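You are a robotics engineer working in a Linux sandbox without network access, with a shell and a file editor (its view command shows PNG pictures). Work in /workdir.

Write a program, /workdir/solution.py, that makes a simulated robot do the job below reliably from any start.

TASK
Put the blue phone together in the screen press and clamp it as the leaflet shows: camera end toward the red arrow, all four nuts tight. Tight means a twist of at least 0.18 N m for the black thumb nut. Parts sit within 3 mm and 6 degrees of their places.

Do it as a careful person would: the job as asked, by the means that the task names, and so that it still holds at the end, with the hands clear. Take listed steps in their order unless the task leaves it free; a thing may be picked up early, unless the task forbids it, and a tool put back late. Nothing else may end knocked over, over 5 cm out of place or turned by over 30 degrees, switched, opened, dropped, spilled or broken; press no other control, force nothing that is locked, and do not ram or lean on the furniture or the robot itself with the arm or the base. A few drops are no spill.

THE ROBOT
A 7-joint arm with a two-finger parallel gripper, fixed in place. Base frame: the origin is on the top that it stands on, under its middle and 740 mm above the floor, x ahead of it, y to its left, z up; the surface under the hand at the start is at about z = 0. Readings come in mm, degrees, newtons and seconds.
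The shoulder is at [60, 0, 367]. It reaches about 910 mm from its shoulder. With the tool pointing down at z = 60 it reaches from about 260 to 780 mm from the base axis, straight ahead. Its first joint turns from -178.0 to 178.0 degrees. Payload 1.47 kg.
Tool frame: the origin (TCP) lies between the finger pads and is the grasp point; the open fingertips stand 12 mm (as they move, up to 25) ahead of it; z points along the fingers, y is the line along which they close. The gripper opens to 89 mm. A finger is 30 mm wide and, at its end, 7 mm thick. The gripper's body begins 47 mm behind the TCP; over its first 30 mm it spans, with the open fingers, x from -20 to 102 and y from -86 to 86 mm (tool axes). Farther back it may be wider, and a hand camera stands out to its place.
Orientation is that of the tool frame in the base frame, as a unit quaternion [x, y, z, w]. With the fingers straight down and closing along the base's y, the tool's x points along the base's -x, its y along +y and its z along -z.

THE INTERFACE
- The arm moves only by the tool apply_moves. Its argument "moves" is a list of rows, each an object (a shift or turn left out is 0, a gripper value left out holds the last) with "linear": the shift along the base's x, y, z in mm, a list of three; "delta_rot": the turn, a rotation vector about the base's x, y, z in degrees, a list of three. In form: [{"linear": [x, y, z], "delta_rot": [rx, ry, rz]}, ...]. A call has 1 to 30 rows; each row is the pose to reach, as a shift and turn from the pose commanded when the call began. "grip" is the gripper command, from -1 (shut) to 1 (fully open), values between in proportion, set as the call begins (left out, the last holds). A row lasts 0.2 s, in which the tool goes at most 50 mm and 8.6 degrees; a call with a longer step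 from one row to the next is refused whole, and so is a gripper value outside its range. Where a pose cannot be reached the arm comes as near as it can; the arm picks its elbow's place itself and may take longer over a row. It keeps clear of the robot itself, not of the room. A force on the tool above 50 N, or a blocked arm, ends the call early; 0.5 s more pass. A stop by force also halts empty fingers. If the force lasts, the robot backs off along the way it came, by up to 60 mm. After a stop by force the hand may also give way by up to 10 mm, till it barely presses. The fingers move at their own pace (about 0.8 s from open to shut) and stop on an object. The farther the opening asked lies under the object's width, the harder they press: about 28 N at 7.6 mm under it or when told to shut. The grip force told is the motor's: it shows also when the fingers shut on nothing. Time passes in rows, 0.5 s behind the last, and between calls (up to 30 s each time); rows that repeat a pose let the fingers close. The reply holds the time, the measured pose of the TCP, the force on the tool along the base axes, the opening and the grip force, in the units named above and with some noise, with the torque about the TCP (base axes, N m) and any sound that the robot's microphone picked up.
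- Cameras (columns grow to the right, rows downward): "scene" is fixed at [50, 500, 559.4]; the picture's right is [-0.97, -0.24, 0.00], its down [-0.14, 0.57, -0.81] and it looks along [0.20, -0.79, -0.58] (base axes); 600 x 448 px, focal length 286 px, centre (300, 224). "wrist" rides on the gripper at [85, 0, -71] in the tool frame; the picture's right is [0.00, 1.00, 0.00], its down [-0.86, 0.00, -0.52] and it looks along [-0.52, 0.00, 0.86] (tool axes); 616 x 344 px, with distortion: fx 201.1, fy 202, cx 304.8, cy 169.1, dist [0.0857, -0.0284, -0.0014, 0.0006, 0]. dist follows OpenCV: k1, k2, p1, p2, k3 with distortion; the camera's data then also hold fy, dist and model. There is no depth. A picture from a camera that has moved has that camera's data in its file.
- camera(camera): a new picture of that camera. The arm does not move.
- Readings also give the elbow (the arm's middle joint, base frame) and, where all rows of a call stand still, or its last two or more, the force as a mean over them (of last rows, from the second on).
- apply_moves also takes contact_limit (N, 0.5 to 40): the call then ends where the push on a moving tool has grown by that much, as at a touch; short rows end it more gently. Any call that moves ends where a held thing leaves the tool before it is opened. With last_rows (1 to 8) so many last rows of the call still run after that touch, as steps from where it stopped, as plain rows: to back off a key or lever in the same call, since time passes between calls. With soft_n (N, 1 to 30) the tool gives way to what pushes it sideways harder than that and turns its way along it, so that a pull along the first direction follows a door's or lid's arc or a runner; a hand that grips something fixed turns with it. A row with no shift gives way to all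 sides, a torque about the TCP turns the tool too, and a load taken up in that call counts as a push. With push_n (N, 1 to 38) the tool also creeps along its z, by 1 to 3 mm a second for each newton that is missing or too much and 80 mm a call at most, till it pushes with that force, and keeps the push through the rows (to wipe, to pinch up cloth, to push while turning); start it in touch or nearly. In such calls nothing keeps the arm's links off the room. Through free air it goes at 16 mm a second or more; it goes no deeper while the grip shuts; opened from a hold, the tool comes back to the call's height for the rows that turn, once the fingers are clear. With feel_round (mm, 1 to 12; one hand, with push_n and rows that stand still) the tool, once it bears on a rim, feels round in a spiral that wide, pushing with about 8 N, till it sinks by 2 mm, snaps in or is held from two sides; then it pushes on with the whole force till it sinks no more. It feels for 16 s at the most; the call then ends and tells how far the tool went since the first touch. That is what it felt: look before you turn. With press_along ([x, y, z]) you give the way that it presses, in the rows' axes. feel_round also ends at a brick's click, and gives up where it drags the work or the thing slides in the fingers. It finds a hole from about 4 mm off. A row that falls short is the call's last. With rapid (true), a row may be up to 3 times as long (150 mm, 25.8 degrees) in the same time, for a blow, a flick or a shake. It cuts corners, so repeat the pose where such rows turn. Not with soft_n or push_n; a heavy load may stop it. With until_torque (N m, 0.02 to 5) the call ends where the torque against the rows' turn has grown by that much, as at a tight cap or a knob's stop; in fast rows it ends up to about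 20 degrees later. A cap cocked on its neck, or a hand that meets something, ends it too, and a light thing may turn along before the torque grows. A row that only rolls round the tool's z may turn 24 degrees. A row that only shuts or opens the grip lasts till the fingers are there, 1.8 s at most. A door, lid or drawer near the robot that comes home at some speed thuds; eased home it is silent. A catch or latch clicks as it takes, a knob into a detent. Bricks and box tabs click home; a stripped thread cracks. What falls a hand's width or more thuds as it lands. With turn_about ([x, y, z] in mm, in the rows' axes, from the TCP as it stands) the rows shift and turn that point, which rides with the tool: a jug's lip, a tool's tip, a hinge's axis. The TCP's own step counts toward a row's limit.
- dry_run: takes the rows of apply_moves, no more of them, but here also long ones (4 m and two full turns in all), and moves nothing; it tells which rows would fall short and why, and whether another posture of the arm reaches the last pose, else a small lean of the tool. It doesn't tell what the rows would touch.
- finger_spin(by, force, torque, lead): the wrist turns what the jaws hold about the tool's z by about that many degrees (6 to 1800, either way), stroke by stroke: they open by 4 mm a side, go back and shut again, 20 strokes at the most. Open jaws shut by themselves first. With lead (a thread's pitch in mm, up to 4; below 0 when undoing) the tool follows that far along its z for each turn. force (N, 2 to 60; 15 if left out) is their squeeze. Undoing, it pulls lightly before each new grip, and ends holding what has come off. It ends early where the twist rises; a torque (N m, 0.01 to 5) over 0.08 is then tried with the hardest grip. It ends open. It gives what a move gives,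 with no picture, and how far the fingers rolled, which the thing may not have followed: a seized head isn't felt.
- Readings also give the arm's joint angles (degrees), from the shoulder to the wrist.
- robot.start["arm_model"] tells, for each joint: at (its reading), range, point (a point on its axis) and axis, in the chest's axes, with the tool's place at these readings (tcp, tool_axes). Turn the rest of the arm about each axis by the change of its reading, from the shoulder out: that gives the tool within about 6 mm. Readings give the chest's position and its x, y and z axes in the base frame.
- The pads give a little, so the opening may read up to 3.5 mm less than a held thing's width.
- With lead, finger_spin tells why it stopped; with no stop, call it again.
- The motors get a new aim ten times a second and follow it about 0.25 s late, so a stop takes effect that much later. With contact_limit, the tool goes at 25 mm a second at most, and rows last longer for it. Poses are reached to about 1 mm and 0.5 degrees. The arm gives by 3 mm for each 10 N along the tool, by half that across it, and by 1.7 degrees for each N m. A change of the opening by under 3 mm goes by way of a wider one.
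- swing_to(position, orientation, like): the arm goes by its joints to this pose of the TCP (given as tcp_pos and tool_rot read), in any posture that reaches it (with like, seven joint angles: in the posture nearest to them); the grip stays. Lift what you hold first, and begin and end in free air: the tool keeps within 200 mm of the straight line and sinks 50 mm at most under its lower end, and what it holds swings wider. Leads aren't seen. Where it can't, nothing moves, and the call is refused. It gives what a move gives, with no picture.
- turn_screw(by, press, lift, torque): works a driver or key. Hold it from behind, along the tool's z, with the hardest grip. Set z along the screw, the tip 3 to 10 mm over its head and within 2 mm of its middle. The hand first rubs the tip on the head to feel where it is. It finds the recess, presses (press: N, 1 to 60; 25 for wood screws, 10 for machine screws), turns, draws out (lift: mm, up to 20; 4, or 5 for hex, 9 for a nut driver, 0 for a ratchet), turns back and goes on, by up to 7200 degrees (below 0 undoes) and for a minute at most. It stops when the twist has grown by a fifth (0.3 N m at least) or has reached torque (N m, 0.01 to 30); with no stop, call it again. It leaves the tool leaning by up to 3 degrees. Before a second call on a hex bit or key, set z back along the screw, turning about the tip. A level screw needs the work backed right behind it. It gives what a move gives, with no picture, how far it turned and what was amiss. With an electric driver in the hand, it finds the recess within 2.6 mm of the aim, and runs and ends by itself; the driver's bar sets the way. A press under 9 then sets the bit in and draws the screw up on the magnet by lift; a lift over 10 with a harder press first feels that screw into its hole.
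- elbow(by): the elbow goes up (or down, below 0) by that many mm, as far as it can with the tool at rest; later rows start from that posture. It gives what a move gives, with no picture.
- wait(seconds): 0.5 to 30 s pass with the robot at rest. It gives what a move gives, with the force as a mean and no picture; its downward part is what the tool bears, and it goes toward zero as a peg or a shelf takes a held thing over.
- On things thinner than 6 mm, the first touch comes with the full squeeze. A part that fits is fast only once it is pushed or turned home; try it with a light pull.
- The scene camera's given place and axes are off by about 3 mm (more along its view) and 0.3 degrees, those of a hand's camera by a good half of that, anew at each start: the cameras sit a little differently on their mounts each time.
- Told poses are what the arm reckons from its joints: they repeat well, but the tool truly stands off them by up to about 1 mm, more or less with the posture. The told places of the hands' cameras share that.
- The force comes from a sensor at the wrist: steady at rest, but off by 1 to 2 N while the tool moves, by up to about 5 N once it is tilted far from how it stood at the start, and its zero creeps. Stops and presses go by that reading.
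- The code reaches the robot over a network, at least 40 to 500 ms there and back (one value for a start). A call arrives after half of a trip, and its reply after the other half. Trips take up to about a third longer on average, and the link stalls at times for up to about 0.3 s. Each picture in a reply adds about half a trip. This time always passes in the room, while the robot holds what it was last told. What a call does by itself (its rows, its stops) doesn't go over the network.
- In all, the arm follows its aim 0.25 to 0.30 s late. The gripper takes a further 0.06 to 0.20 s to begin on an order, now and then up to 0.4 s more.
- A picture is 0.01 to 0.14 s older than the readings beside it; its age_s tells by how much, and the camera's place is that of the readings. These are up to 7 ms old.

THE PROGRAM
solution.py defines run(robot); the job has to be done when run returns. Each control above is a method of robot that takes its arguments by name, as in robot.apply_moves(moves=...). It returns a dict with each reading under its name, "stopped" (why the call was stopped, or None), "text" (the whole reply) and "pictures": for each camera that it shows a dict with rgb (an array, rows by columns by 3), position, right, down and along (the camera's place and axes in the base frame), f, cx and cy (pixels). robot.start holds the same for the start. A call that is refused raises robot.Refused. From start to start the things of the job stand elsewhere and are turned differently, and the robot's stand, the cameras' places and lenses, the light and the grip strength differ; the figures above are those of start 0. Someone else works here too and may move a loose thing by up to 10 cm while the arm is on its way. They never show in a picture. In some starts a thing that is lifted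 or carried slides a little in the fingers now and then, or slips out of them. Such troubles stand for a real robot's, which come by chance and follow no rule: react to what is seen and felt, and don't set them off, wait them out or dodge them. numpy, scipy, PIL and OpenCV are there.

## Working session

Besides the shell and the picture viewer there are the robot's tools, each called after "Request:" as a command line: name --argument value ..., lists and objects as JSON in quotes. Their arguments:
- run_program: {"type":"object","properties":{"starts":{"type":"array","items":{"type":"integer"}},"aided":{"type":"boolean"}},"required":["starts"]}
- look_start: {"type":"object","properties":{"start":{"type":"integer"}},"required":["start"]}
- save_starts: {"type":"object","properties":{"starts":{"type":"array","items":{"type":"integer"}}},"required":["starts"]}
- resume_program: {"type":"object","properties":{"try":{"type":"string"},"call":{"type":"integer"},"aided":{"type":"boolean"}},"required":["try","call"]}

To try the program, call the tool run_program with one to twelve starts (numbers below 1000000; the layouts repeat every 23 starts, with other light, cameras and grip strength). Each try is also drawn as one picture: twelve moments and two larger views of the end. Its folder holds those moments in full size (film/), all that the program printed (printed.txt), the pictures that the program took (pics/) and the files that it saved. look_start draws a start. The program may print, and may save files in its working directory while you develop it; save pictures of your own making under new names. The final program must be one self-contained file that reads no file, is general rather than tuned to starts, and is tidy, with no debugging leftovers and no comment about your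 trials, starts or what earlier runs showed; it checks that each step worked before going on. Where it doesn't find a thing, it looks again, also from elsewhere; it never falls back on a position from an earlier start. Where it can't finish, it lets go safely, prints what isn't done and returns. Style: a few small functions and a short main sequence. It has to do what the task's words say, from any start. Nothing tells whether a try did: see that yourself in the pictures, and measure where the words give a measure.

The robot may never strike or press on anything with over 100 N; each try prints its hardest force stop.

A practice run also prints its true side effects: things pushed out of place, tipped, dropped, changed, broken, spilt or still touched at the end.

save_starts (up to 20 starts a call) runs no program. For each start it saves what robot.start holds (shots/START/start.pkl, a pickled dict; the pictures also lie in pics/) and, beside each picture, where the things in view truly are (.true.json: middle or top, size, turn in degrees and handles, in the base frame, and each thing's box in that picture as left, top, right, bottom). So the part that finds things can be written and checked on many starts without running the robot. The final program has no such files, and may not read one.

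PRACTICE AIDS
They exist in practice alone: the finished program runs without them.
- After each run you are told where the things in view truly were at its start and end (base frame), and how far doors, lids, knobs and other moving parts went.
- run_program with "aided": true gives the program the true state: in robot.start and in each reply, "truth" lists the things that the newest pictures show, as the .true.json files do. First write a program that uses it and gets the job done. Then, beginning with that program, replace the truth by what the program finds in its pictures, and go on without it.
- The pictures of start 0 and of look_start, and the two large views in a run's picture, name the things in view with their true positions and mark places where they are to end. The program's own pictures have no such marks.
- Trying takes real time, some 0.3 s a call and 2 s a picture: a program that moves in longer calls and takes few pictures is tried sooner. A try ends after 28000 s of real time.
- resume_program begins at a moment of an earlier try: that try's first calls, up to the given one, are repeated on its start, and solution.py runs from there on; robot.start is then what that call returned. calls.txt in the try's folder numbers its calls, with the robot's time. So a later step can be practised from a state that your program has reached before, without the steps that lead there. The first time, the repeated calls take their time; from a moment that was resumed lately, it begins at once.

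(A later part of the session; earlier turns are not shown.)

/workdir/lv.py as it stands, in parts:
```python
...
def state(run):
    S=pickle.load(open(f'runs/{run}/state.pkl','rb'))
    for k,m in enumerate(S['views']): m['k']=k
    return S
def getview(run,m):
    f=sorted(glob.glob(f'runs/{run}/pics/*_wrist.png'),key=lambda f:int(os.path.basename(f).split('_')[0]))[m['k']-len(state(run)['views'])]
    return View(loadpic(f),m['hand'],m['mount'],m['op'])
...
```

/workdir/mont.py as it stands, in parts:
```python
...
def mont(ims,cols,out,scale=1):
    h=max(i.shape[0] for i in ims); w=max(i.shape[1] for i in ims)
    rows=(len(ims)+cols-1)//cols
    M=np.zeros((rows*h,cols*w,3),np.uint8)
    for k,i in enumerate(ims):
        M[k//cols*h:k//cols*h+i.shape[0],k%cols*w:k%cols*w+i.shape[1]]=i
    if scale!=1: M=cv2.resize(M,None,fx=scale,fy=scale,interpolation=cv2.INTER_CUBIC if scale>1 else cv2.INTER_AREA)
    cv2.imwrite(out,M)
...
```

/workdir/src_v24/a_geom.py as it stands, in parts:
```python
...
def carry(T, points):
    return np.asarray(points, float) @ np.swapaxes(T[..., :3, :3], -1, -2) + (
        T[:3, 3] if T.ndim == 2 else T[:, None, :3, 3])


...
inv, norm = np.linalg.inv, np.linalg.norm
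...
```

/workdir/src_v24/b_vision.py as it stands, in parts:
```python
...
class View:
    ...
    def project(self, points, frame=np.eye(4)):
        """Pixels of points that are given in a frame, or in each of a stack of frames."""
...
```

```bash
cd /workdir && cat src/d_plan.py src/e_survey.py src/c_arm.py; cat gr.py
```

```text
# ---------------------------------------------------------------- finding a way

class Bench:
    """What is known of the bench: fixed things, parts, and a map of whatever else covers it."""
    CELL, HALF = 4, 600

    def __init__(self, press, leaflets):
        self.press, self.things, self.failed_grasps = press, [], []
        wall = Thing(WALL, at(*carry(leaflets[0].pose, (0, 150, 0))[:2], yaw=yaw_of(press.pose)))
        self.screens = [Thing(STAND, at()), wall] + leaflets
        self.homes = {leaflet: leaflet.pose[:3, 3] for leaflet in leaflets}
        self.fixed = [press] + self.screens
        self.grid = square_grid(self.HALF, self.CELL) + press.pose[:3, 3]
        self.bare, self.heights = np.zeros(self.grid.shape[:2], bool), np.zeros(self.grid.shape[:2], "f4")

    def besides(self, *these):
        return [thing for thing in self.fixed + self.things if thing not in these]

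    def loose(self, kind=None):
        return [thing for thing in self.things if not thing.placed and kind in (None, thing.kind)]

    def on_press(self, thing):
        return PRESS.shape.outline_distance(self.press.local(thing.pose[:3, 3])) < 0

    def astray(self, thing):
        return thing.tumbled or thing.pose[2, 3] > 14 or self.on_press(thing)

    def rivals(self, thing):
        return [other for other in self.things if same_patch(thing, other) or same_patch(other, thing)]

    def admit(self, thing):
        """Notes a sighting, unless a surer one explains the same patch."""
        rivals = self.rivals(thing)
        if thing.sureness > SURE and all(thing.sureness > r.sureness and not self.astray(r) for r in rivals):
            self.things = [other for other in self.things if other not in rivals] + [thing]

    @contextmanager
    def trying(self, grasp):
        """Remembers a grasp that leads to a setback, so that another is chosen next."""
        try:
            yield
        except Setback:
            self.failed_grasps.append(grasp.hand)
            raise

    def map_clutter(self, views):
        """Notes where the bench is bare, and elsewhere up to what height no view saw past what is there."""
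        bare = cv2.erode((mosaic(views, "bare", self.grid, self.fixed) > 0.5).astype("u1"), np.ones((3, 3)))
        patches = cv2.connectedComponents(bare | self.covered_by(self.press, 20))[1]
        self.bare, solid = patches == patches[len(patches) // 2, len(patches) // 2], True
        for z in (2, 7, 12, 18, 25, 33, 42, 52, 64):
            points = self.grid + z * UP
            shown = np.array([view.shows(points, self.fixed) for view in views])
            bare = np.array([sample(view.maps["bare"], view.project(points)) for view in views])
            solid &= (bare * shown).sum(0) <= np.minimum(1.3, shown.sum(0) / 2)
            self.heights[solid] = z + 3
        for thing in [self.press] + [thing for thing in self.things if thing.sureness > 0.62]:
            self.unmap(thing)

    def unmap(self, thing):
        """Takes a recognised thing out of the clutter; under one that lies flat the bench is bare."""
        self.heights[self.covered_by(thing)] = 0
        if thing.pose[2, 3] < 1.5 and tilt_of(thing.pose) < 2:
            self.bare |= self.covered_by(thing, 14) & (self.heights == 0)

    def covered_by(self, thing, margin=5):
        return thing.kind.shape.outline_distance(thing.local(self.grid)) < margin

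    def read(self, chart, points):
        return sample(chart, (points - self.grid[0, 0])[..., :2] / self.CELL)

    def overlap(self, hands, balls):
        """For each pose of the hand, about how many of the balls dip into the clutter."""
        ring = np.array([(0.85 * np.cos(a), 0.85 * np.sin(a), -0.7) for a in np.arange(8) * np.pi / 4])
        points = carry(hands, balls[:, :3])[:, :, None] + balls[:, 3, None, None] * ring
        points = points.reshape(len(hands), -1, 3)
        return ramp(self.read(self.heights, points) - points[..., 2].clip(0), 0, 10).sum(1) / len(ring)

    def clears(self, hands, balls, floor):
        """For each pose of the hand, whether it keeps above that floor and well above the clutter."""
        centres = carry(hands, balls[:, :3])
        least = np.maximum(floor, self.read(cv2.dilate(self.heights, np.ones((9, 9))), centres) + 15)
        return (centres[..., 2] - balls[:, 3] > least).all(1)


def hand_balls(opening):
    """The hand as balls (x, y, z, radius) in the tool frame; the large ones include a margin."""
    y, tip = opening / 2, tip_depth(opening)
    side = [(x, y + 3.5, tip - up, 3.5) for up in (3, 10) for x in (-12, -6, 0, 6, 12)]
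    side += [(x, y + out, tip - 1, 1.3) for out in (1, 6) for x in (-14, 14)]
    side += [(x, y + 6, tip - up, 6) for up in (21, 31) for x in (-10, 0, 10)]
    side += [(-6, y + 10, tip - 45, 12), (6, y + 10, tip - 45, 12), (0, y + 18, tip - 60, 18),
             (0, y + 25, tip - 80, 22), (0, 15, -70, 26), (0, 38, -70, 26), (0, 22, -100, 42),
             (0, 22, -135, 42), (0, 45, -163, 22)]
    middle = [(-32, 0, -100, 28), (93, 0, -83, 25), (62, 0, -104, 22),
              (0, 0, -175, 46), (0, 0, -215, 46), (0, 0, -255, 55)]
    return np.array([np.multiply(ball, (1, s, 1, 1)) for ball in side for s in (1, -1)] + middle)


def body_balls(arm):
    """The hand as it is now, with what it holds."""
    if not arm.load:
        return hand_balls(arm.opening)
    rim = arm.load.kind.shape.rim
    rim = carry(arm.hold, rim[::len(rim) // 70 + 1])
    return np.r_[hand_balls(arm.opening), np.c_[rim, np.ones(len(rim))]]


def room(hands, balls, obstacles):
    """For each pose of the hand, the least gap between the obstacles and the balls or the forearm."""
    wrist = wrist_of(hands)[:, None]
    forearm = wrist + np.array([[0], [0.12], [0.25]]) * (SHOULDER + 120 * UP - wrist)
    centres = np.concatenate([carry(hands, balls[:, :3]), forearm], 1)
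    radii = np.broadcast_to(np.r_[balls[:, 3], 70, 65, 65], centres.shape[:2])
    gaps = np.where(radii > 10, centres[..., 2] - radii, 30)
    for thing in obstacles:
        near = np.square(centres - thing.pose[:3, 3]).sum(2) < (radii + thing.kind.shape.extent + 25) ** 2
        if near.any():
            gaps[near] = np.minimum(gaps[near], thing.distance(centres[near]) - radii[near])
    return gaps.min(1)


def routes(arm, bench, goal):
    """Clear ways to the goal, the lowest first: straight out, round the first joint, straight in."""
    balls, obstacles = body_balls(arm), bench.besides(arm.load)
    margin, floor = (7, 18) if arm.load else (12, 42)

    def in_open_air(hands):
        return (bench.clears(hands, balls, floor).all() and in_reach(hands).all()
                and room(hands, balls, obstacles).min() > margin)

    def exits(hand):
        least, found = min(room(hand[None], balls, obstacles)[0], 3) - 1, {}
        inward = (SHOULDER - hand[:3, 3]) / norm(SHOULDER - hand[:3, 3])
        outward = carry(at(yaw=to_polar(hand)[1]), (0.6, 0, 0.8))
        ways = (UP, -hand[:3, 2], inward if stretch(hand) > 220 else outward)
        for length, way in product((0, 15, 30, 50, 80, 120, 180, 260, 340), ways):
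            leg = line(hand, nudge(hand, [*(length * way), 0, 0, 0]), 10)
            if in_open_air(leg[-1:]) and room(leg, balls, obstacles).min() > least:
                found[tuple((length * way / 5).round())] = length * (2 - way[2]), leg[-1]
        return found.values()

    if room(goal[None], balls, obstacles)[0] < -1:
        return
    for (_, out), (_, into) in sorted(product(exits(arm.aim), exits(goal)), key=lambda p: p[0][0] + p[1][0]):
        if in_open_air(arc(out, into, 10)):
            step = 30 if arm.load else 38
            yield [*line(arm.aim, out, 25), out, *arc(out, into, step), into], line(into, goal, 20)


def travel(arm, bench, goals, lower=0, then=np.eye(4)):
    """Goes through free air to the first goal that it can get to and go on from; returns it, or None."""
    for goal in goals:
        for route, way_in in islice(routes(arm, bench, goal), 0, 11, 5):
            if arm.can_follow([*route[::-max(3, len(route) // 20)][::-1], goal, at(z=-lower) @ goal @ then]):
                if arm.follow(route) and (unlike(arm.aim, goal) < 1 or arm.follow(way_in, contact_limit=6)):
                    arm.lift_elbow()
                    return goal
                if arm.stopped:
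                    arm.move(at(z=15) @ arm.aim, contact_limit=10)
                    raise Setback("something is in the way of the hand")
                break
    return None


def untwist(arm, bench):
    """Work close to the column can turn the forearm over; high above the bench it is swung back."""
    azimuth = np.clip(to_polar(arm.hand)[1], -60, 60)
    high = from_polar([380, azimuth, 350, np.clip(to_polar(arm.hand)[3] + arm.joints[6] / 2, -120, 120), 0, 0])
    if travel(arm, bench, [high]) is not None:
        with suppress(arm.robot.Refused):
            turn = Rotation.from_matrix(high[:3, :3]).as_quat()
            arm.note(arm.robot.swing_to(position=high[:3, 3].tolist(), orientation=turn.tolist(),
                                        like=[float(azimuth), -15, 0, 130, 0, 60, 0]))


def viewpoints(arm, bench, target, distance, roll):
    """Poses of the hand from which the camera sees the target from above, the best first."""
    azimuth = to_polar(at(*target) @ DOWN)[1]
    wish, leeway = np.array([0, -14, roll, 0, -0.3]), np.array([12, 10, 50, 0.2, 0.12])
    drawn = wish + leeway * RANDOM.normal(size=(1000, 5)) * np.linspace(0.1, 2.5, 1000)[:, None]
    drawn = drawn[(abs(drawn[:, 3:] - wish[3:]) < (0.7, 0.28)).all(1)]
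    turns = Rotation.from_euler("xyz", drawn[:, :3] + [0, 0, azimuth], degrees=True)
    hands = pose(turn=turns.as_rotvec(degrees=True)) @ DOWN
    cameras = hands @ arm.mount
    rays = np.einsum("nij,nj->ni", cameras[:, :3, :3], np.c_[drawn[:, 3:], np.ones(len(drawn))])
    rays /= norm(rays, axis=1, keepdims=True)
    farther = RANDOM.choice([0, 0, 25, 50], len(rays))
    eyes = target - (distance + farther[:, None]) * rays
    hands[:, :3, 3] = eyes - cameras[:, :3, 3]
    cost = np.square((drawn - wish) / leeway).sum(1) + np.square(rays[:, :2] / 0.2).sum(1) + farther / 12
    cost += 12 * ramp(norm((wrist_of(hands) - SHOULDER)[:, :2], axis=1), 190, 120)
    balls = np.r_[hand_balls(89), hand_balls(arm.opening)]
    free = (in_reach(hands) & (wrist_roll(hands) < 140) & bench.clears(hands, balls, 43)
            & (room(hands, balls, bench.besides()) > 14))
    order = [k for k in np.argsort(cost) if free[k]]
    return list(islice((hands[k] for k in order if in_sight(target[None], eyes[k], bench.screens)[0]), 0, 60, 12))


def look_at(arm, bench, target, distance, roll=0):
    if abs(arm.joints[4]) > 80:
        untwist(arm, bench)
    places = (hand for farther in (0, 30, 90) for hand in viewpoints(arm, bench, target, distance + farther, roll))
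    if travel(arm, bench, places) is None:
        raise Setback("no place to look from")
    if arm.opening < 85:
        arm.set_fingers(89)
    return arm.look()


def look_round(arm, bench, target, distance):
    """Views of a place from three sides, as far as the arm gets there."""
    views = []
    for yaw in RANDOM.uniform(0, 120) + np.array([0, 120, 240, 60, 180, 300]):
        with suppress(Setback):
            if len(views) < 3:
                views.append(look_at(arm, bench, carry(at(*target, yaw), (0.45 * distance, 0, 0)), distance))
    return views


# ---------------------------------------------------------------- looking round

def sweep(arm, radius, height, lean, azimuths):
    """Views from an arc high over the bench."""
    for azimuth in np.clip(azimuths, -90, 90):
        goal = from_polar([radius, azimuth, height, 0, lean, 0])
        arm.follow([*arc(arm.aim, goal, 38), goal])
        arm.lift_elbow()
        yield arm.look()


def find_press(arm):
    """Looks for the press from high up, then at what stands behind it; returns the bench."""
    views = [View(arm.robot.start["pictures"]["wrist"], arm.hand, arm.mount, arm.opening)]
    arm.move(nudge(arm.aim, [0, 0, max(0, 330 - arm.aim[2, 3]), 0, 0, 0]), grip=1)
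    arm.unwind()
    for radius, azimuths in ((410, (-75, -38, 0, 38, 75)), (370, (90, 55, 20, -20, -55, -90))):
        views += sweep(arm, radius, 330, -24, azimuths)
        score, place = max((found for view in views for found in spot_press(view)),
                           key=lambda found: found[0], default=(0, None))
        if score > 0.35:
            press, (radius, azimuth, *_) = Thing(PRESS, place, placed=True), to_polar(place @ DOWN)
            views += sweep(arm, 460, 370, -58, [to_polar(place @ at(x, 250) @ DOWN)[1] for x in (-750, -400, 0)])
            views += sweep(arm, np.clip(radius, 310, 450), 330, -20, [azimuth])
            search_pose(press, views[-1:], np.array([6, 6, 0.01, 0.01, 0.01, 4]))
            fit_edges(press, views, [8, 8, 0.01, 0.01, 0.01, 3], windows=(4, 3, 2, 2))
            return Bench(press, list(spot_leaflets(press, views)))
    raise Setback("the press is not to be seen")


def gauge_press(arm, bench):
    """Looks at the press from all sides, which also shows how the camera sits on the hand."""
    views = []
    for roll, distance, (a, b) in zip(range(-120, 121, 30), cycle((170, 220, 270)), cycle(CORNERS)):
        with suppress(Setback):
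            views.append(look_at(arm, bench, carry(bench.press.pose, (65 * a, 45 * b, 12)), distance, roll))
    if len(views) < 4:
        raise Setback("the press cannot be seen from close by")
    search_pose(bench.press, views, np.array([5, 5, 0.01, 0.01, 0.01, 4]))
    arm.mount = calibrate(bench.press, views)


def share_in_picture(thing, view, others):
    points = thing.kind.shape.spots[thing.kind.shape.slabs[0].colour][0]
    return view.shows(carry(thing.pose, points), others).mean()


def same_patch(thing, other):
    """Whether the thing claims a patch of colour that belongs to the other."""
    if apart(thing, other) > thing.kind.shape.size + other.kind.shape.size:
        return False
    colour = thing.kind.shape.slabs[0].colour
    points, sign = thing.kind.shape.spots[colour]
    points = other.local(carry(thing.pose, points[sign > 0]))
    stacked = other.placed and points[:, 2].mean() > other.kind.shape.colours.get(colour, 0) + 3
    claimed = max((other.kind.shape.pattern(c, points) > 0).mean() for c in (colour, thing.kind.shape.tint))
    return claimed > 0.25 and not stacked


def take_stock(bench, view, middle, half, kinds=PARTS):
    """Brings the list of loose parts up to date round a place; a known part may show less clearly."""
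    for kind in kinds:
        known = [thing for thing in bench.loose(kind) if abs(thing.pose[:2, 3] - middle[:2]).max() < half
                 and share_in_picture(thing, view, bench.screens) > 0.93 and not bench.astray(thing)]
        bench.things = [thing for thing in bench.things if thing not in known]
        for thing in [*known, *spot(kind, [view], middle, half, bench.screens)]:
            share, before = share_in_picture(thing, view, bench.screens), thing.sureness
            if share > 0.6 and all(other.distance(thing.pose[:3, 3] + UP) > 0 for other in bench.fixed):
                now = share * measure(thing, [view], bench.besides(*bench.rivals(thing), *bench.loose(kind)))
                thing.sureness = max(now, (now + before) / 2) if now > FAINT else now
                bench.admit(thing)


def lookouts(bench):
    """Places that cover the bench round the press, in the order of a sweep."""
    steps = np.arange(-2, 3) * 155
    places = np.array([(x, y, 0) for row, x in enumerate(steps) for y in steps[::(-1) ** row]])
    return carry(bench.press.pose, places + RANDOM.uniform(-15, 15, places.shape) * (1 - UP))


def survey(arm, bench):
    """Looks over the whole bench and notes the parts and the clutter on it."""
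    views = []
    for place in lookouts(bench):
        with suppress(Setback):
            views.append(look_at(arm, bench, place, 280))
            take_stock(bench, views[-1], place, 150)
            views[-1].keep_only("bare")
    bench.map_clutter(views)


def search_near(arm, bench, kind, place, guesses=()):
    """Looks round a place for a part that is not on the list, at a guessed pose or lying anyhow, and notes it."""
    views = look_round(arm, bench, place * (1 - UP), 250)
    for thing in (Thing(kind, guess) for guess in guesses if views):
        if measure(thing, views, bench.besides()) > 0.62:
            return bench.things.append(thing)
    known = [thing for thing in bench.things
             if thing.kind.shape.tint == kind.shape.tint and (thing.kind.shape.small or not thing.placed)]
    specks = spot_specks(kind, views, place, known, bench.fixed) if views else ()
    for speck in islice((speck for speck in specks if bench.read(bench.heights, speck[None]) < max(3, speck[2] - 3)), 2):
        close_views = look_round(arm, bench, speck, 130 + 1.2 * kind.shape.size) or views
        thing = find_attitude(kind, speck, close_views, bench.besides())
        if tilt_of(thing.pose) < 12:
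            thing.tumbled = False
            measure(thing, close_views, bench.besides())
        if thing.sureness > SURE:
            return bench.things.append(thing)
    for view in views:
        take_stock(bench, view, place * (1 - UP), 160, [kind])


def search(arm, bench, kind):
    """Goes over the bench again, from the press outward, until a part of this kind turns up."""
    places = sorted(lookouts(bench)[::2], key=lambda place: norm(bench.press.local(place)))
    for place in places + list(lookouts(bench)[1::2]):
        search_near(arm, bench, kind, place)
        if bench.loose(kind):
            return
    raise Setback(f"no {kind.name} is to be seen")


# ---------------------------------------------------------------- the arm

class Setback(Exception):
    """A step did not work out; it may be tried again after a fresh look."""


class Lost(Setback):
    """A part is not where it was thought to be."""

    def __init__(self, thing, what):
        super().__init__(f"the {thing.kind.name} {what}")
        self.thing = thing


def to_polar(hand):
    """Radius and azimuth about the first joint, height, roll of the wrist, and two angles of lean."""
    x, y, _ = hand[:3, 3] - SHOULDER
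    azimuth = np.degrees(np.arctan2(y, x))
    turn = Rotation.from_matrix((at(yaw=-azimuth) @ hand @ DOWN)[:3, :3])
    return np.r_[np.hypot(x, y), azimuth, hand[2, 3], turn.as_euler("zyx", degrees=True)]


def from_polar(polar):
    polar = np.asarray(polar, float)
    turn = Rotation.from_euler("zyx", polar[..., 3:], degrees=True).as_rotvec(degrees=True)
    return pose(SHOULDER * [1, 1, 0], polar[..., 1:2] * UP) @ pose(polar[..., :3] * [1, 0, 1], turn) @ DOWN


def line(start, goal, step):
    """Poses along the straight way, at most one step apart."""
    change = between(start, goal)
    count = int(max(norm(change[:3]) / step, norm(change[3:]) / 7)) + 1
    return nudge(start, np.linspace(0, 1, count + 1)[1:, None] * change)


def arc(start, goal, step):
    """Poses along the way round the first joint, which keeps the wrist within its range."""
    a, b = to_polar(start), to_polar(goal)
    change = b - a
    length = norm(change[:3] * [1, np.radians(max(a[0], b[0])), 1])
    turn = abs(change[1] + change[3]) + norm(change[4:]) + 0.7 * abs(change[1])
    return from_polar(np.linspace(a, b, int(max(length, 5 * turn) / step) + 2)[1:])


def wrist_of(hands):
    """Where the arm's wrist lies for these poses of the hand."""
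    axis = hands[..., :3, 2]
    flange = hands[..., :3, 3] - 247 * axis
    back = np.cross(axis, np.cross(SHOULDER - flange, axis))
    return flange + 76 * back / norm(back, axis=-1, keepdims=True)


def stretch(hands):
    return norm(wrist_of(hands) - SHOULDER, axis=-1)


def wrist_roll(hands):
    """About how far the last joint stands from the middle of its range; a sideways lean adds to it."""
    out, camera_side, axis = (v[:, 0] + 1j * v[:, 1] for v in (wrist_of(hands) - SHOULDER, hands[..., 0], hands[..., 2]))
    roll = np.angle(camera_side / out, deg=True)
    return np.maximum(abs(roll), abs(roll + 100 * (axis * abs(out) / out).imag))


def in_reach(hands):
    """Whether the arm is long enough, its last joint within range, and the hand clear of its column."""
    corners = carry(hands, [(0, 0, -247), (0, 30, -70), (0, -30, -70), (70, 0, -83)]) - SHOULDER
    return ((stretch(hands) > 112) & (stretch(hands) < 644) & (wrist_roll(hands) < 160)
            & (norm(corners[..., :2], axis=2) > 125).all(1))


class Arm:
    """The robot's controls in terms of poses."""

    def __init__(self, robot):
        self.robot = robot
        self.load = self.hold = None    # the part held, and its pose in the hand
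        self.note(robot.start)
        self.mount = inv(self.hand) @ camera_pose(robot.start["pictures"]["wrist"])

    def note(self, reply, way=()):
        """Takes in the readings after a move along that way."""
        self.hand = pose(reply["tcp_pos"], Rotation.from_quat(reply["tool_rot"]).as_rotvec(degrees=True))
        self.opening, self.force, self.stopped = reply["opening"], np.array(reply["wrist_force"]), reply["stopped"]
        self.elbow, self.joints = np.array(reply["elbow"]), reply["joint angles"]
        self.arrived = not (len(way) == 0 or self.stopped or "commanded pose" in reply["text"]
                            or norm(between(self.hand, way[-1])) > 4)
        self.aim = way[-1] if self.arrived else self.hand
        if self.load:
            self.load.pose = self.hand @ self.hold
            if reply["finger_force"] < 3 or "left" in (self.stopped or ""):
                thing, self.load = self.load, None
                if len(way):    # a slip shows some rows after it began
                    thing.pose = way[max(0, unlike(np.array(way), self.hand).argmin() - 3)] @ self.hold
                self.set_fingers(self.opening)
                raise Lost(thing, "slipped out of the fingers")

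    def rows(self, poses):
        changes = np.array([between(self.aim, goal) for goal in poses])
        for last, turn in zip(changes[:, 3:], changes[1:, 3:]):
            if norm(turn - last) > 180:     # the way goes on beyond half a turn
                turn *= 1 - 360 / norm(turn)
        return [{"linear": change[:3], "delta_rot": change[3:]} for change in changes.tolist()]

    def can_follow(self, poses):
        return self.robot.dry_run(moves=self.rows(poses))["text"].startswith("every row is in reach")

    def follow(self, poses, **options):
        """Goes through the poses; returns whether it got to the end."""
        for k in range(0, len(poses), 30):
            part = poses[k:k + 30]
            self.note(self.robot.apply_moves(moves=self.rows(part), **options), part)
            if not self.arrived:
                return False
        return True

    def move(self, goal, step=20, **options):
        return self.follow(line(self.aim, goal, step), **options)

    def settle(self, goal, within=(0.35, 0.35, 0.35)):
        """Goes to a pose nearby, and again until the hand reads close to it along each of its axes."""
        aim = goal
        for k in range(6):
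            error = carry(inv(goal), self.hand[:3, 3])
            if (abs(error) < within).all():
                return
            if k > 1:
                aim = aim @ pose(-0.4 * error.clip(-1, 1))
            self.follow([aim @ at(z=-1.5), aim])

    def lift_elbow(self):
        """Brings the elbow back up when it has wandered to one side."""
        sideways = np.cross(UP, wrist_of(self.hand) - SHOULDER)
        if abs((self.elbow - SHOULDER) @ sideways) > 70 * norm(sideways):
            with suppress(self.robot.Refused):
                self.note(self.robot.elbow(by=200), [self.aim])

    def unwind(self):
        """Turns the last joint back to the middle of its range."""
        self.move(nudge(self.aim, [0, 0, 0, 0, 0, self.joints[6]]))

    def set_fingers(self, opening):
        self.follow([self.aim] * 3, grip=float(np.clip(opening / 44.5 - 1, -1, 1)))

    def look(self):
        picture = self.robot.camera(camera="wrist")["pictures"]["wrist"]
        return View(picture, self.hand, self.mount, self.opening)
from lv import *
run,n,kn=sys.argv[1],int(sys.argv[2]),sys.argv[3]
a,bench,m=restore(run,n);thing=min((t for t in bench.things if t.kind is KINDS[kn] and not t.placed),key=lambda t:norm((t.pose-m['hand'])[:2,3]));obstacles=bench.besides(thing)
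thing.pose=at(z=-carry(thing.pose,thing.kind.shape.rim)[:,2].min(initial=0))@thing.pose
bench.heights[bench.covered_by(thing)]=0
for width, (local, cost0, square) in grasp_table(thing.kind, False).items():
    hands = thing.pose @ local
    wanted = grip_depth(thing, hands[square], width).max()
    hands[:, 2, 3] -= np.minimum(carry(hands, finger_corners(width))[..., 2].min(1) - (wanted > 3), 0)
    ok=in_reach(hands) & in_reach(hands @ STAND_OFF);hands,cost0,square=hands[ok],cost0[ok],square[ok]
    st=strain(hands);k=np.argsort(cost0+st)[:1500];hands,cost0,square,st=hands[k],cost0[k],square[k],st[k]
    depth = grip_depth(thing, hands, width) / wanted
    crowding, openings = crowding_of(bench, hands, width, obstacles)
    tot=cost0+st+crowding+8 * ramp(depth, 0.95, 0.35) + 100 * (depth < 0.35)
    print('width',width,'wanted %.1f'%wanted,len(hands),'square',square.sum())
    for k in np.argsort(tot)[:int(os.environ.get('N',3))]: print('   tot %.1f base %.1f strain %.1f depth %.2f crowd %.1f op %d elev %.0f st %.0f'%(tot[k],cost0[k],st[k],depth[k],crowding[k],openings[k],tilt_of(hands[k])-90,stretch(hands[k])),hands[k][:3,3].round(),(inv(thing.pose)@hands[k])[:2,2].round(2),'yaw %.0f'%yaw_of(hands[k]))
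c=((thing.pose[:3,3]-bench.grid[0,0])[:2]/4).astype(int)
ims=[]
for ch in (1.0-bench.bare,bench.heights/67):
    im=cv2.cvtColor(cv2.resize((255-255*ch[c[1]-30:c[1]+30,c[0]-30:c[0]+30]).astype('u1'),None,fx=8,fy=8,interpolation=0),8)
    for t in bench.things:
        for p in carry(t.pose,t.kind.shape.rim): cv2.circle(im,tuple((((p-bench.grid[0,0])[:2]/4-c+30.5)*8).astype(int).tolist()),1,(0,160,0))
    ims.append(im[::-1])
ims.append(cv2.resize(show(run,m,1.4),(860,480)))
cv2.imwrite('tmp/a.png',np.hstack(ims))
```

```bash
cd /workdir && ls runs/030_start134 && ls runs/030_start134/film | head -20 && python3 gr.py 030_start134 205 block; cat lv.py; cat ed.py; cat mkres.py
```

```text
calls.txt
film
film.png
log.txt
pics
printed.txt
solution.py
state.pkl
00_0s.png
01_25s.png
02_54s.png
03_75s.png
04_103s.png
05_134s.png
06_169s.png
07_221s.png
08_276s.png
09_325s.png
10_407s.png
11_497s.png
width 28 wanted 5.5 191 square 0
   tot 106.8 base 2.4 strain 0.0 depth 1.00 crowd 104.4 op 40 elev 66 st 163 [165. -84.  30.] [ 0.   -0.41] yaw 15
   tot 107.0 base 2.0 strain 0.5 depth 1.00 crowd 104.5 op 40 elev 70 st 148 [163. -84.  29.] [ 0.   -0.34] yaw 15
   tot 107.0 base 2.4 strain 0.0 depth 1.00 crowd 104.6 op 40 elev 66 st 181 [156. -99.  30.] [-0.41 -0.  ] yaw -75
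"""lv.py RUN n1 n2 ... : overlays of logged views (after-state). options via env SC (scale), CROP=x,y,z,size"""
from off import *
import sys
ALLK={k.name:k for k in (*PARTS,PRESS,PROP,WALL,STAND)}
@cache
def state(run):
    S=pickle.load(open(f'runs/{run}/state.pkl','rb'))
    for k,m in enumerate(S['views']): m['k']=k
    return S
def getview(run,m):
    f=sorted(glob.glob(f'runs/{run}/pics/*_wrist.png'),key=lambda f:int(os.path.basename(f).split('_')[0]))[m['k']-len(state(run)['views'])]
    return View(loadpic(f),m['hand'],m['mount'],m['op'])
def ths(snap): return [Thing(ALLK[n],p,s,pl) for n,p,s,pl in snap]
def show(run,m,sc=2,which='after',box=None):
    v=getview(run,m);T=ths(m[which]);P=[t for t in T if t.kind in PARTS or t.kind is PRESS]
    im=overlay(v,P,sc=sc,others=[t for t in T if t.kind is not PLATE])
    for t in P:
        u=v.project(t.pose[:3,3])*sc
        if abs(u).max()<5000: cv2.putText(im,'%s %d'%(t.kind.name.split()[-1][:3],t.sureness*100),(int(u[0])+12,int(u[1])-12),0,.45,(255,0,255),1)
    if box: im=im[int(box[1]*sc):int(box[3]*sc),int(box[0]*sc):int(box[2]*sc)].copy()
    cv2.putText(im,f'{run} {m["n"]}',(3,14),0,.5,(0,255,255),1)
    return im
def chart(run):
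    S=state(run);im=cv2.cvtColor(cv2.resize(255-S['clutter'],None,fx=2,fy=2),8)
    for t in ths(S['views'][-1]['after']):
        for p in carry(t.pose,t.kind.shape.rim): cv2.circle(im,tuple(((p-S['grid0'])[:2]/2).astype(int).tolist()),0,(0,0,255) if t.sureness<.6 else (0,160,0))
    return im[::-1]
if __name__=='__main__':
    run=sys.argv[1];S=state(run);sc=float(os.environ.get('SC',1.5));box=os.environ.get('BOX');box=box and eval(box)
    ims=[show(run,min(S['views'],key=lambda m:abs(m['n']-int(n))),sc,os.environ.get('W','before'),box) for n in sys.argv[2:]]
    mont(ims,min(len(ims),int(os.environ.get('C',2))),'tmp/a.png')
class FakeArm:
    def __init__(s,m): s.hand=s.aim=m['hand'];s.mount=m['mount'];s.opening=m['op'];s.load=None;s.hold=m['hold']
def restore(run,n=None,which='after'):
    S=state(run);m=S['views'][-1] if n is None else min(S['views'],key=lambda m:abs(m['n']-n));T=ths(m[which])
    b=Bench(T[0],[t for t in T if t.kind is PROP]);b.things=[t for t in T if t.kind in PARTS];b.press.placed=True
    if 'heights' in S: b.bare=S['bare'];b.heights=S['heights'].astype('f4')
    else:
        vs,k=survey_views(run);now=b.things;b.things=[t for t in ths([x for x in S['views'] if x['n']<=k][-1]['after']) if t.kind in PARTS];b.map_clutter(vs);b.things=now
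    a=FakeArm(m)
    if m['load']: a.load=min((t for t in b.things if t.kind.name==m['load']),key=lambda t:norm((t.pose-a.hand)[:3,3]))
    return a,b,m
def survey_views(run):
    import re
    s=open(f'runs/{run}/log.txt').read();a=int(re.search(r'\[(\d+)\] > survey',s)[1]);b=int(re.search(r'\[(\d+)\] < survey',s)[1])
    return [getview(run,m) for m in state(run)['views'] if a<m['n']<=b],b
import re,glob
def _find(a):
    fs=[f for f in sorted(glob.glob('/workdir/src/[a-y]_*.py')) if a in open(f).read()]
    assert len(fs)==1,(a,fs);return fs[0]
def sub(a,b):
    f=_find(a);s=open(f).read();assert s.count(a)==1,(a,s.count(a));open(f,'w').write(s.replace(a,b))
def put(name,text):
    """replace a top-level def/class"""
    key=name if name.startswith('class ') else 'def '+name+'('
    f=_find('\n'+key);s=open(f).read();a=s.index('\n'+key)+1
    m=re.search(r'\n\n\n(?=\S)',s[a:]);b=a+m.start() if m else len(s.rstrip('\n'))
    new=s[:a]+text.strip('\n')+s[b:] if text.strip() else s[:a].rstrip('\n')+s[b:]
    open(f,'w').write(new)
"""mkres.py RUN N [before|after]: writes x_state.py giving resumed(robot)->arm,bench ; default run continues the job"""
from lv import *
import base64,zlib
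run,n=sys.argv[1],int(sys.argv[2]);S=state(run)
m=max((m for m in S['views'] if m['n']<=n),key=lambda m:m['n']);which=sys.argv[3] if len(sys.argv)>3 else 'after'
print('view',m['n'],m['load'])
D=dict(T=[(a,p.tolist(),float(s),bool(pl)) for a,p,s,pl in m[which]],mount=m['mount'].tolist(),hold=None if m['hold'] is None else m['hold'].tolist(),load=m['load'],cl=restore(run,n)[1].bare.astype(int).tolist(),h=restore(run,n)[1].heights.astype(int).tolist())
open('x_state.py','w').write(f'''

def resumed(robot):
    import base64,zlib,pickle
    D=pickle.loads(zlib.decompress(base64.b64decode({base64.b64encode(zlib.compress(pickle.dumps(D)))!r})))
    K={{k.name:k for k in (*PARTS,PRESS,PROP,WALL,STAND)}};T=[Thing(K[n],np.array(p),s,pl) for n,p,s,pl in D['T']]
    b=Bench(T[0],[t for t in T if t.kind is PROP]);b.things=[t for t in T if t.kind in PARTS]
    b.bare=np.array(D['cl'])>0;b.heights=np.array(D['h'],'f4')
    st=dict(robot.start,pictures=dict(wrist=dict(right=[1,0,0],down=[0,1,0],along=[0,0,1],position=[0,0,0])));robot.start=st
    a=Arm(robot);a.mount=np.array(D['mount']);_S['n']={n}
    if D['load']: a.hold=np.array(D['hold']);a.load=min((t for t in b.things if t.kind.name==D['load']),key=lambda t:norm((t.pose-a.hand)[:3,3]))
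    return a,b

def go_on(arm,bench,upto=99):
    for seat in SEATS[sum(t.placed for t in bench.things):upto]: fill(arm,bench,seat)

def run(robot):
    go_on(*resumed(robot),{os.environ.get('UPTO',99)})
''')
```

View /workdir/tmp/a.png

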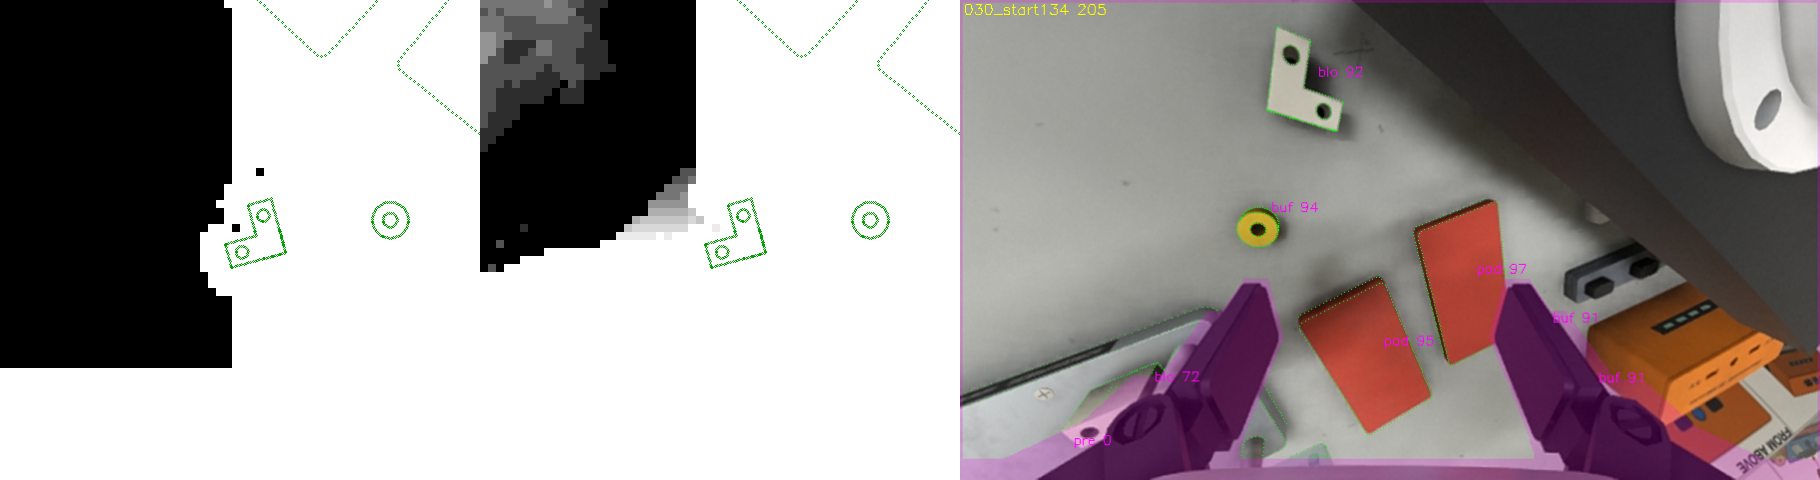

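View /workdir/runs/030_start134/film.png

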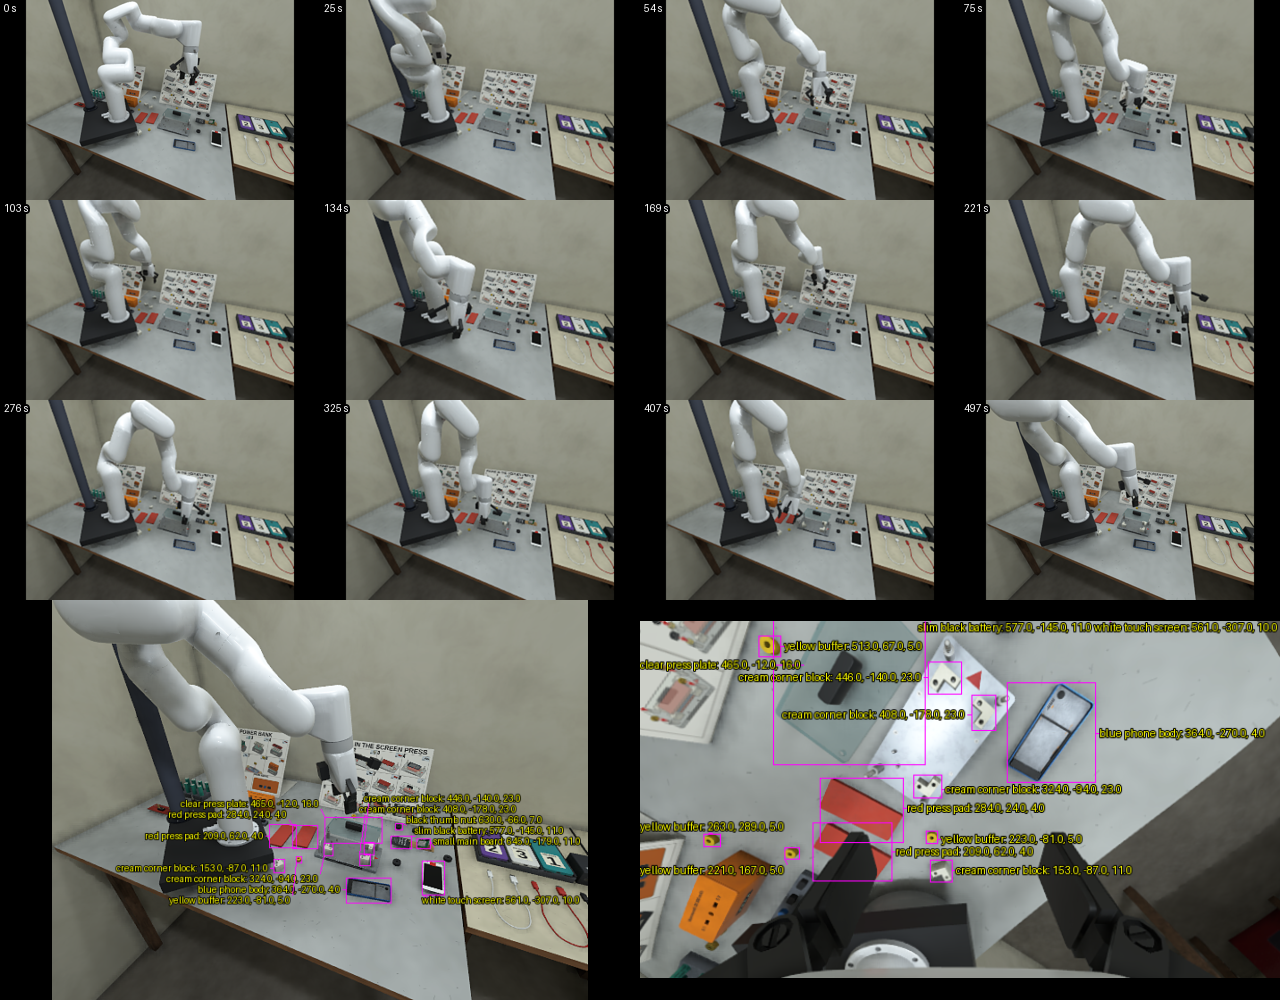

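```bash
cd /workdir; ls shots | head -40; cat off.py
```

```text
0
1
10
11
12
13
14
15
16
17
18
19
2
20
21
22
23
24
25
26
27
3
4
46
47
5
6
7
8
9
from dev import *
import time
for f in sorted(glob.glob('src/[a-y]_*.py')): exec(compile(open(f).read(),f,'exec'))
def twist(T): return between(np.eye(4),T)
_d=pickle.load(open('shots/0/start.pkl','rb'))
M0=np.eye(4);M0[:3,:3]=np.array([[0,1,0],[-.8558,0,-.5173],[-.5173,0,.8558]]).T;M0[:3,3]=[85.2,0,-70.8]
def mkview(f,op=89,corr=np.zeros(6)):
    p=loadpic(f);return View(p,camera_pose(p)@inv(M0),nudge(M0,corr),op)
def overlay(view,ths,sc=3,crop=None,text='',others=()):
    im=view.rgb[:,:,::-1].copy();im[view.clear==0]=im[view.clear==0]*.8+[50,0,50]
    im=cv2.resize(im.clip(0,255).astype('u1'),None,fx=sc,fy=sc,interpolation=cv2.INTER_CUBIC)
    for t in ths:
        for u in view.project(carry(t.pose,seen_edges(t,view,others)[0])): cv2.circle(im,tuple(int(round(x)) for x in (u+.5)*sc-.5),1 if sc>2 else 0,(0,255,0),-1)
    if crop:
        c=(view.project(carry(ths[0].pose,[0,0,5]))*sc).astype(int)
        im=cv2.getRectSubPix(im,(crop,crop),(float(c[0]),float(c[1])))
    cv2.putText(im,text,(3,14),0,.5,(0,255,255),1)
    return im
KINDS=dict(block=BLOCK,pad=PAD,body=BODY,battery=BATTERY,board=BOARD,screen=SCREEN,plate=PLATE,buffer=BUFFER,nut=NUT)
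def wrap(a): return (a+180)%360-180
```

```bash
cd /workdir && cat > sv.py <<'EOF'
from lv import *
run=sys.argv[1];S=state(run)
box=eval(os.environ.get('B','(-141,141,-152,216,60,100)'))
x0,x1,y0,y1,z0,z1=box
def edges():
    for z in (z0,z1):
        P=[(x0,y0,z),(x1,y0,z),(x1,y1,z),(x0,y1,z),(x0,y0,z)]
        for a,b in zip(P,P[1:]): yield np.linspace(a,b,120),z==z1
    for x in (x0,x1):
        for y in (y0,y1): yield np.linspace((x,y,0),(x,y,z1),11),False
sc=[]
for m in S['views']:
    cam=m['hand']@m['mount'];q=carry(inv(cam),(x1,y0,z1))
    if q[2]>30 and abs(q[0]/q[2])<1.2 and -0.8<q[1]/q[2]<0.5: sc.append((norm(q),m))
sc.sort(key=lambda t:t[0]);print([(int(d),m['n']) for d,m in sc])
ms=[m for d,m in sc[:6]] if len(sys.argv)<3 else [min(S['views'],key=lambda m:abs(m['n']-int(n))) for n in sys.argv[2:]]
ims=[]
for m in ms:
    v=getview(run,m);im=cv2.resize(((v.rgb[:,:,::-1]/255.)**0.55*255).astype('u1'),None,fx=1.5,fy=1.5)
    cam=m['hand']@m['mount']
    for P,top in edges():
        q=carry(inv(cam),P);P=P[(q[:,2]>10)&(norm(q[:,:2],axis=1)<1.8*q[:,2])]
        if len(P):
          for u in v.project(P): cv2.circle(im,tuple(int(x*1.5) for x in u),1,(0,255,0) if top else (0,0,255),-1)
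    cv2.putText(im,f"{m['n']} cam {cam[:3,3].round()}",(3,14),0,.5,(0,255,255),1);ims.append(im)
mont(ims,2,'tmp/a.png')
EOF
python3 sv.py 030_start134
```

```text
[(195, 74), (222, 77), (243, 84), (267, 43), (359, 55)]
```

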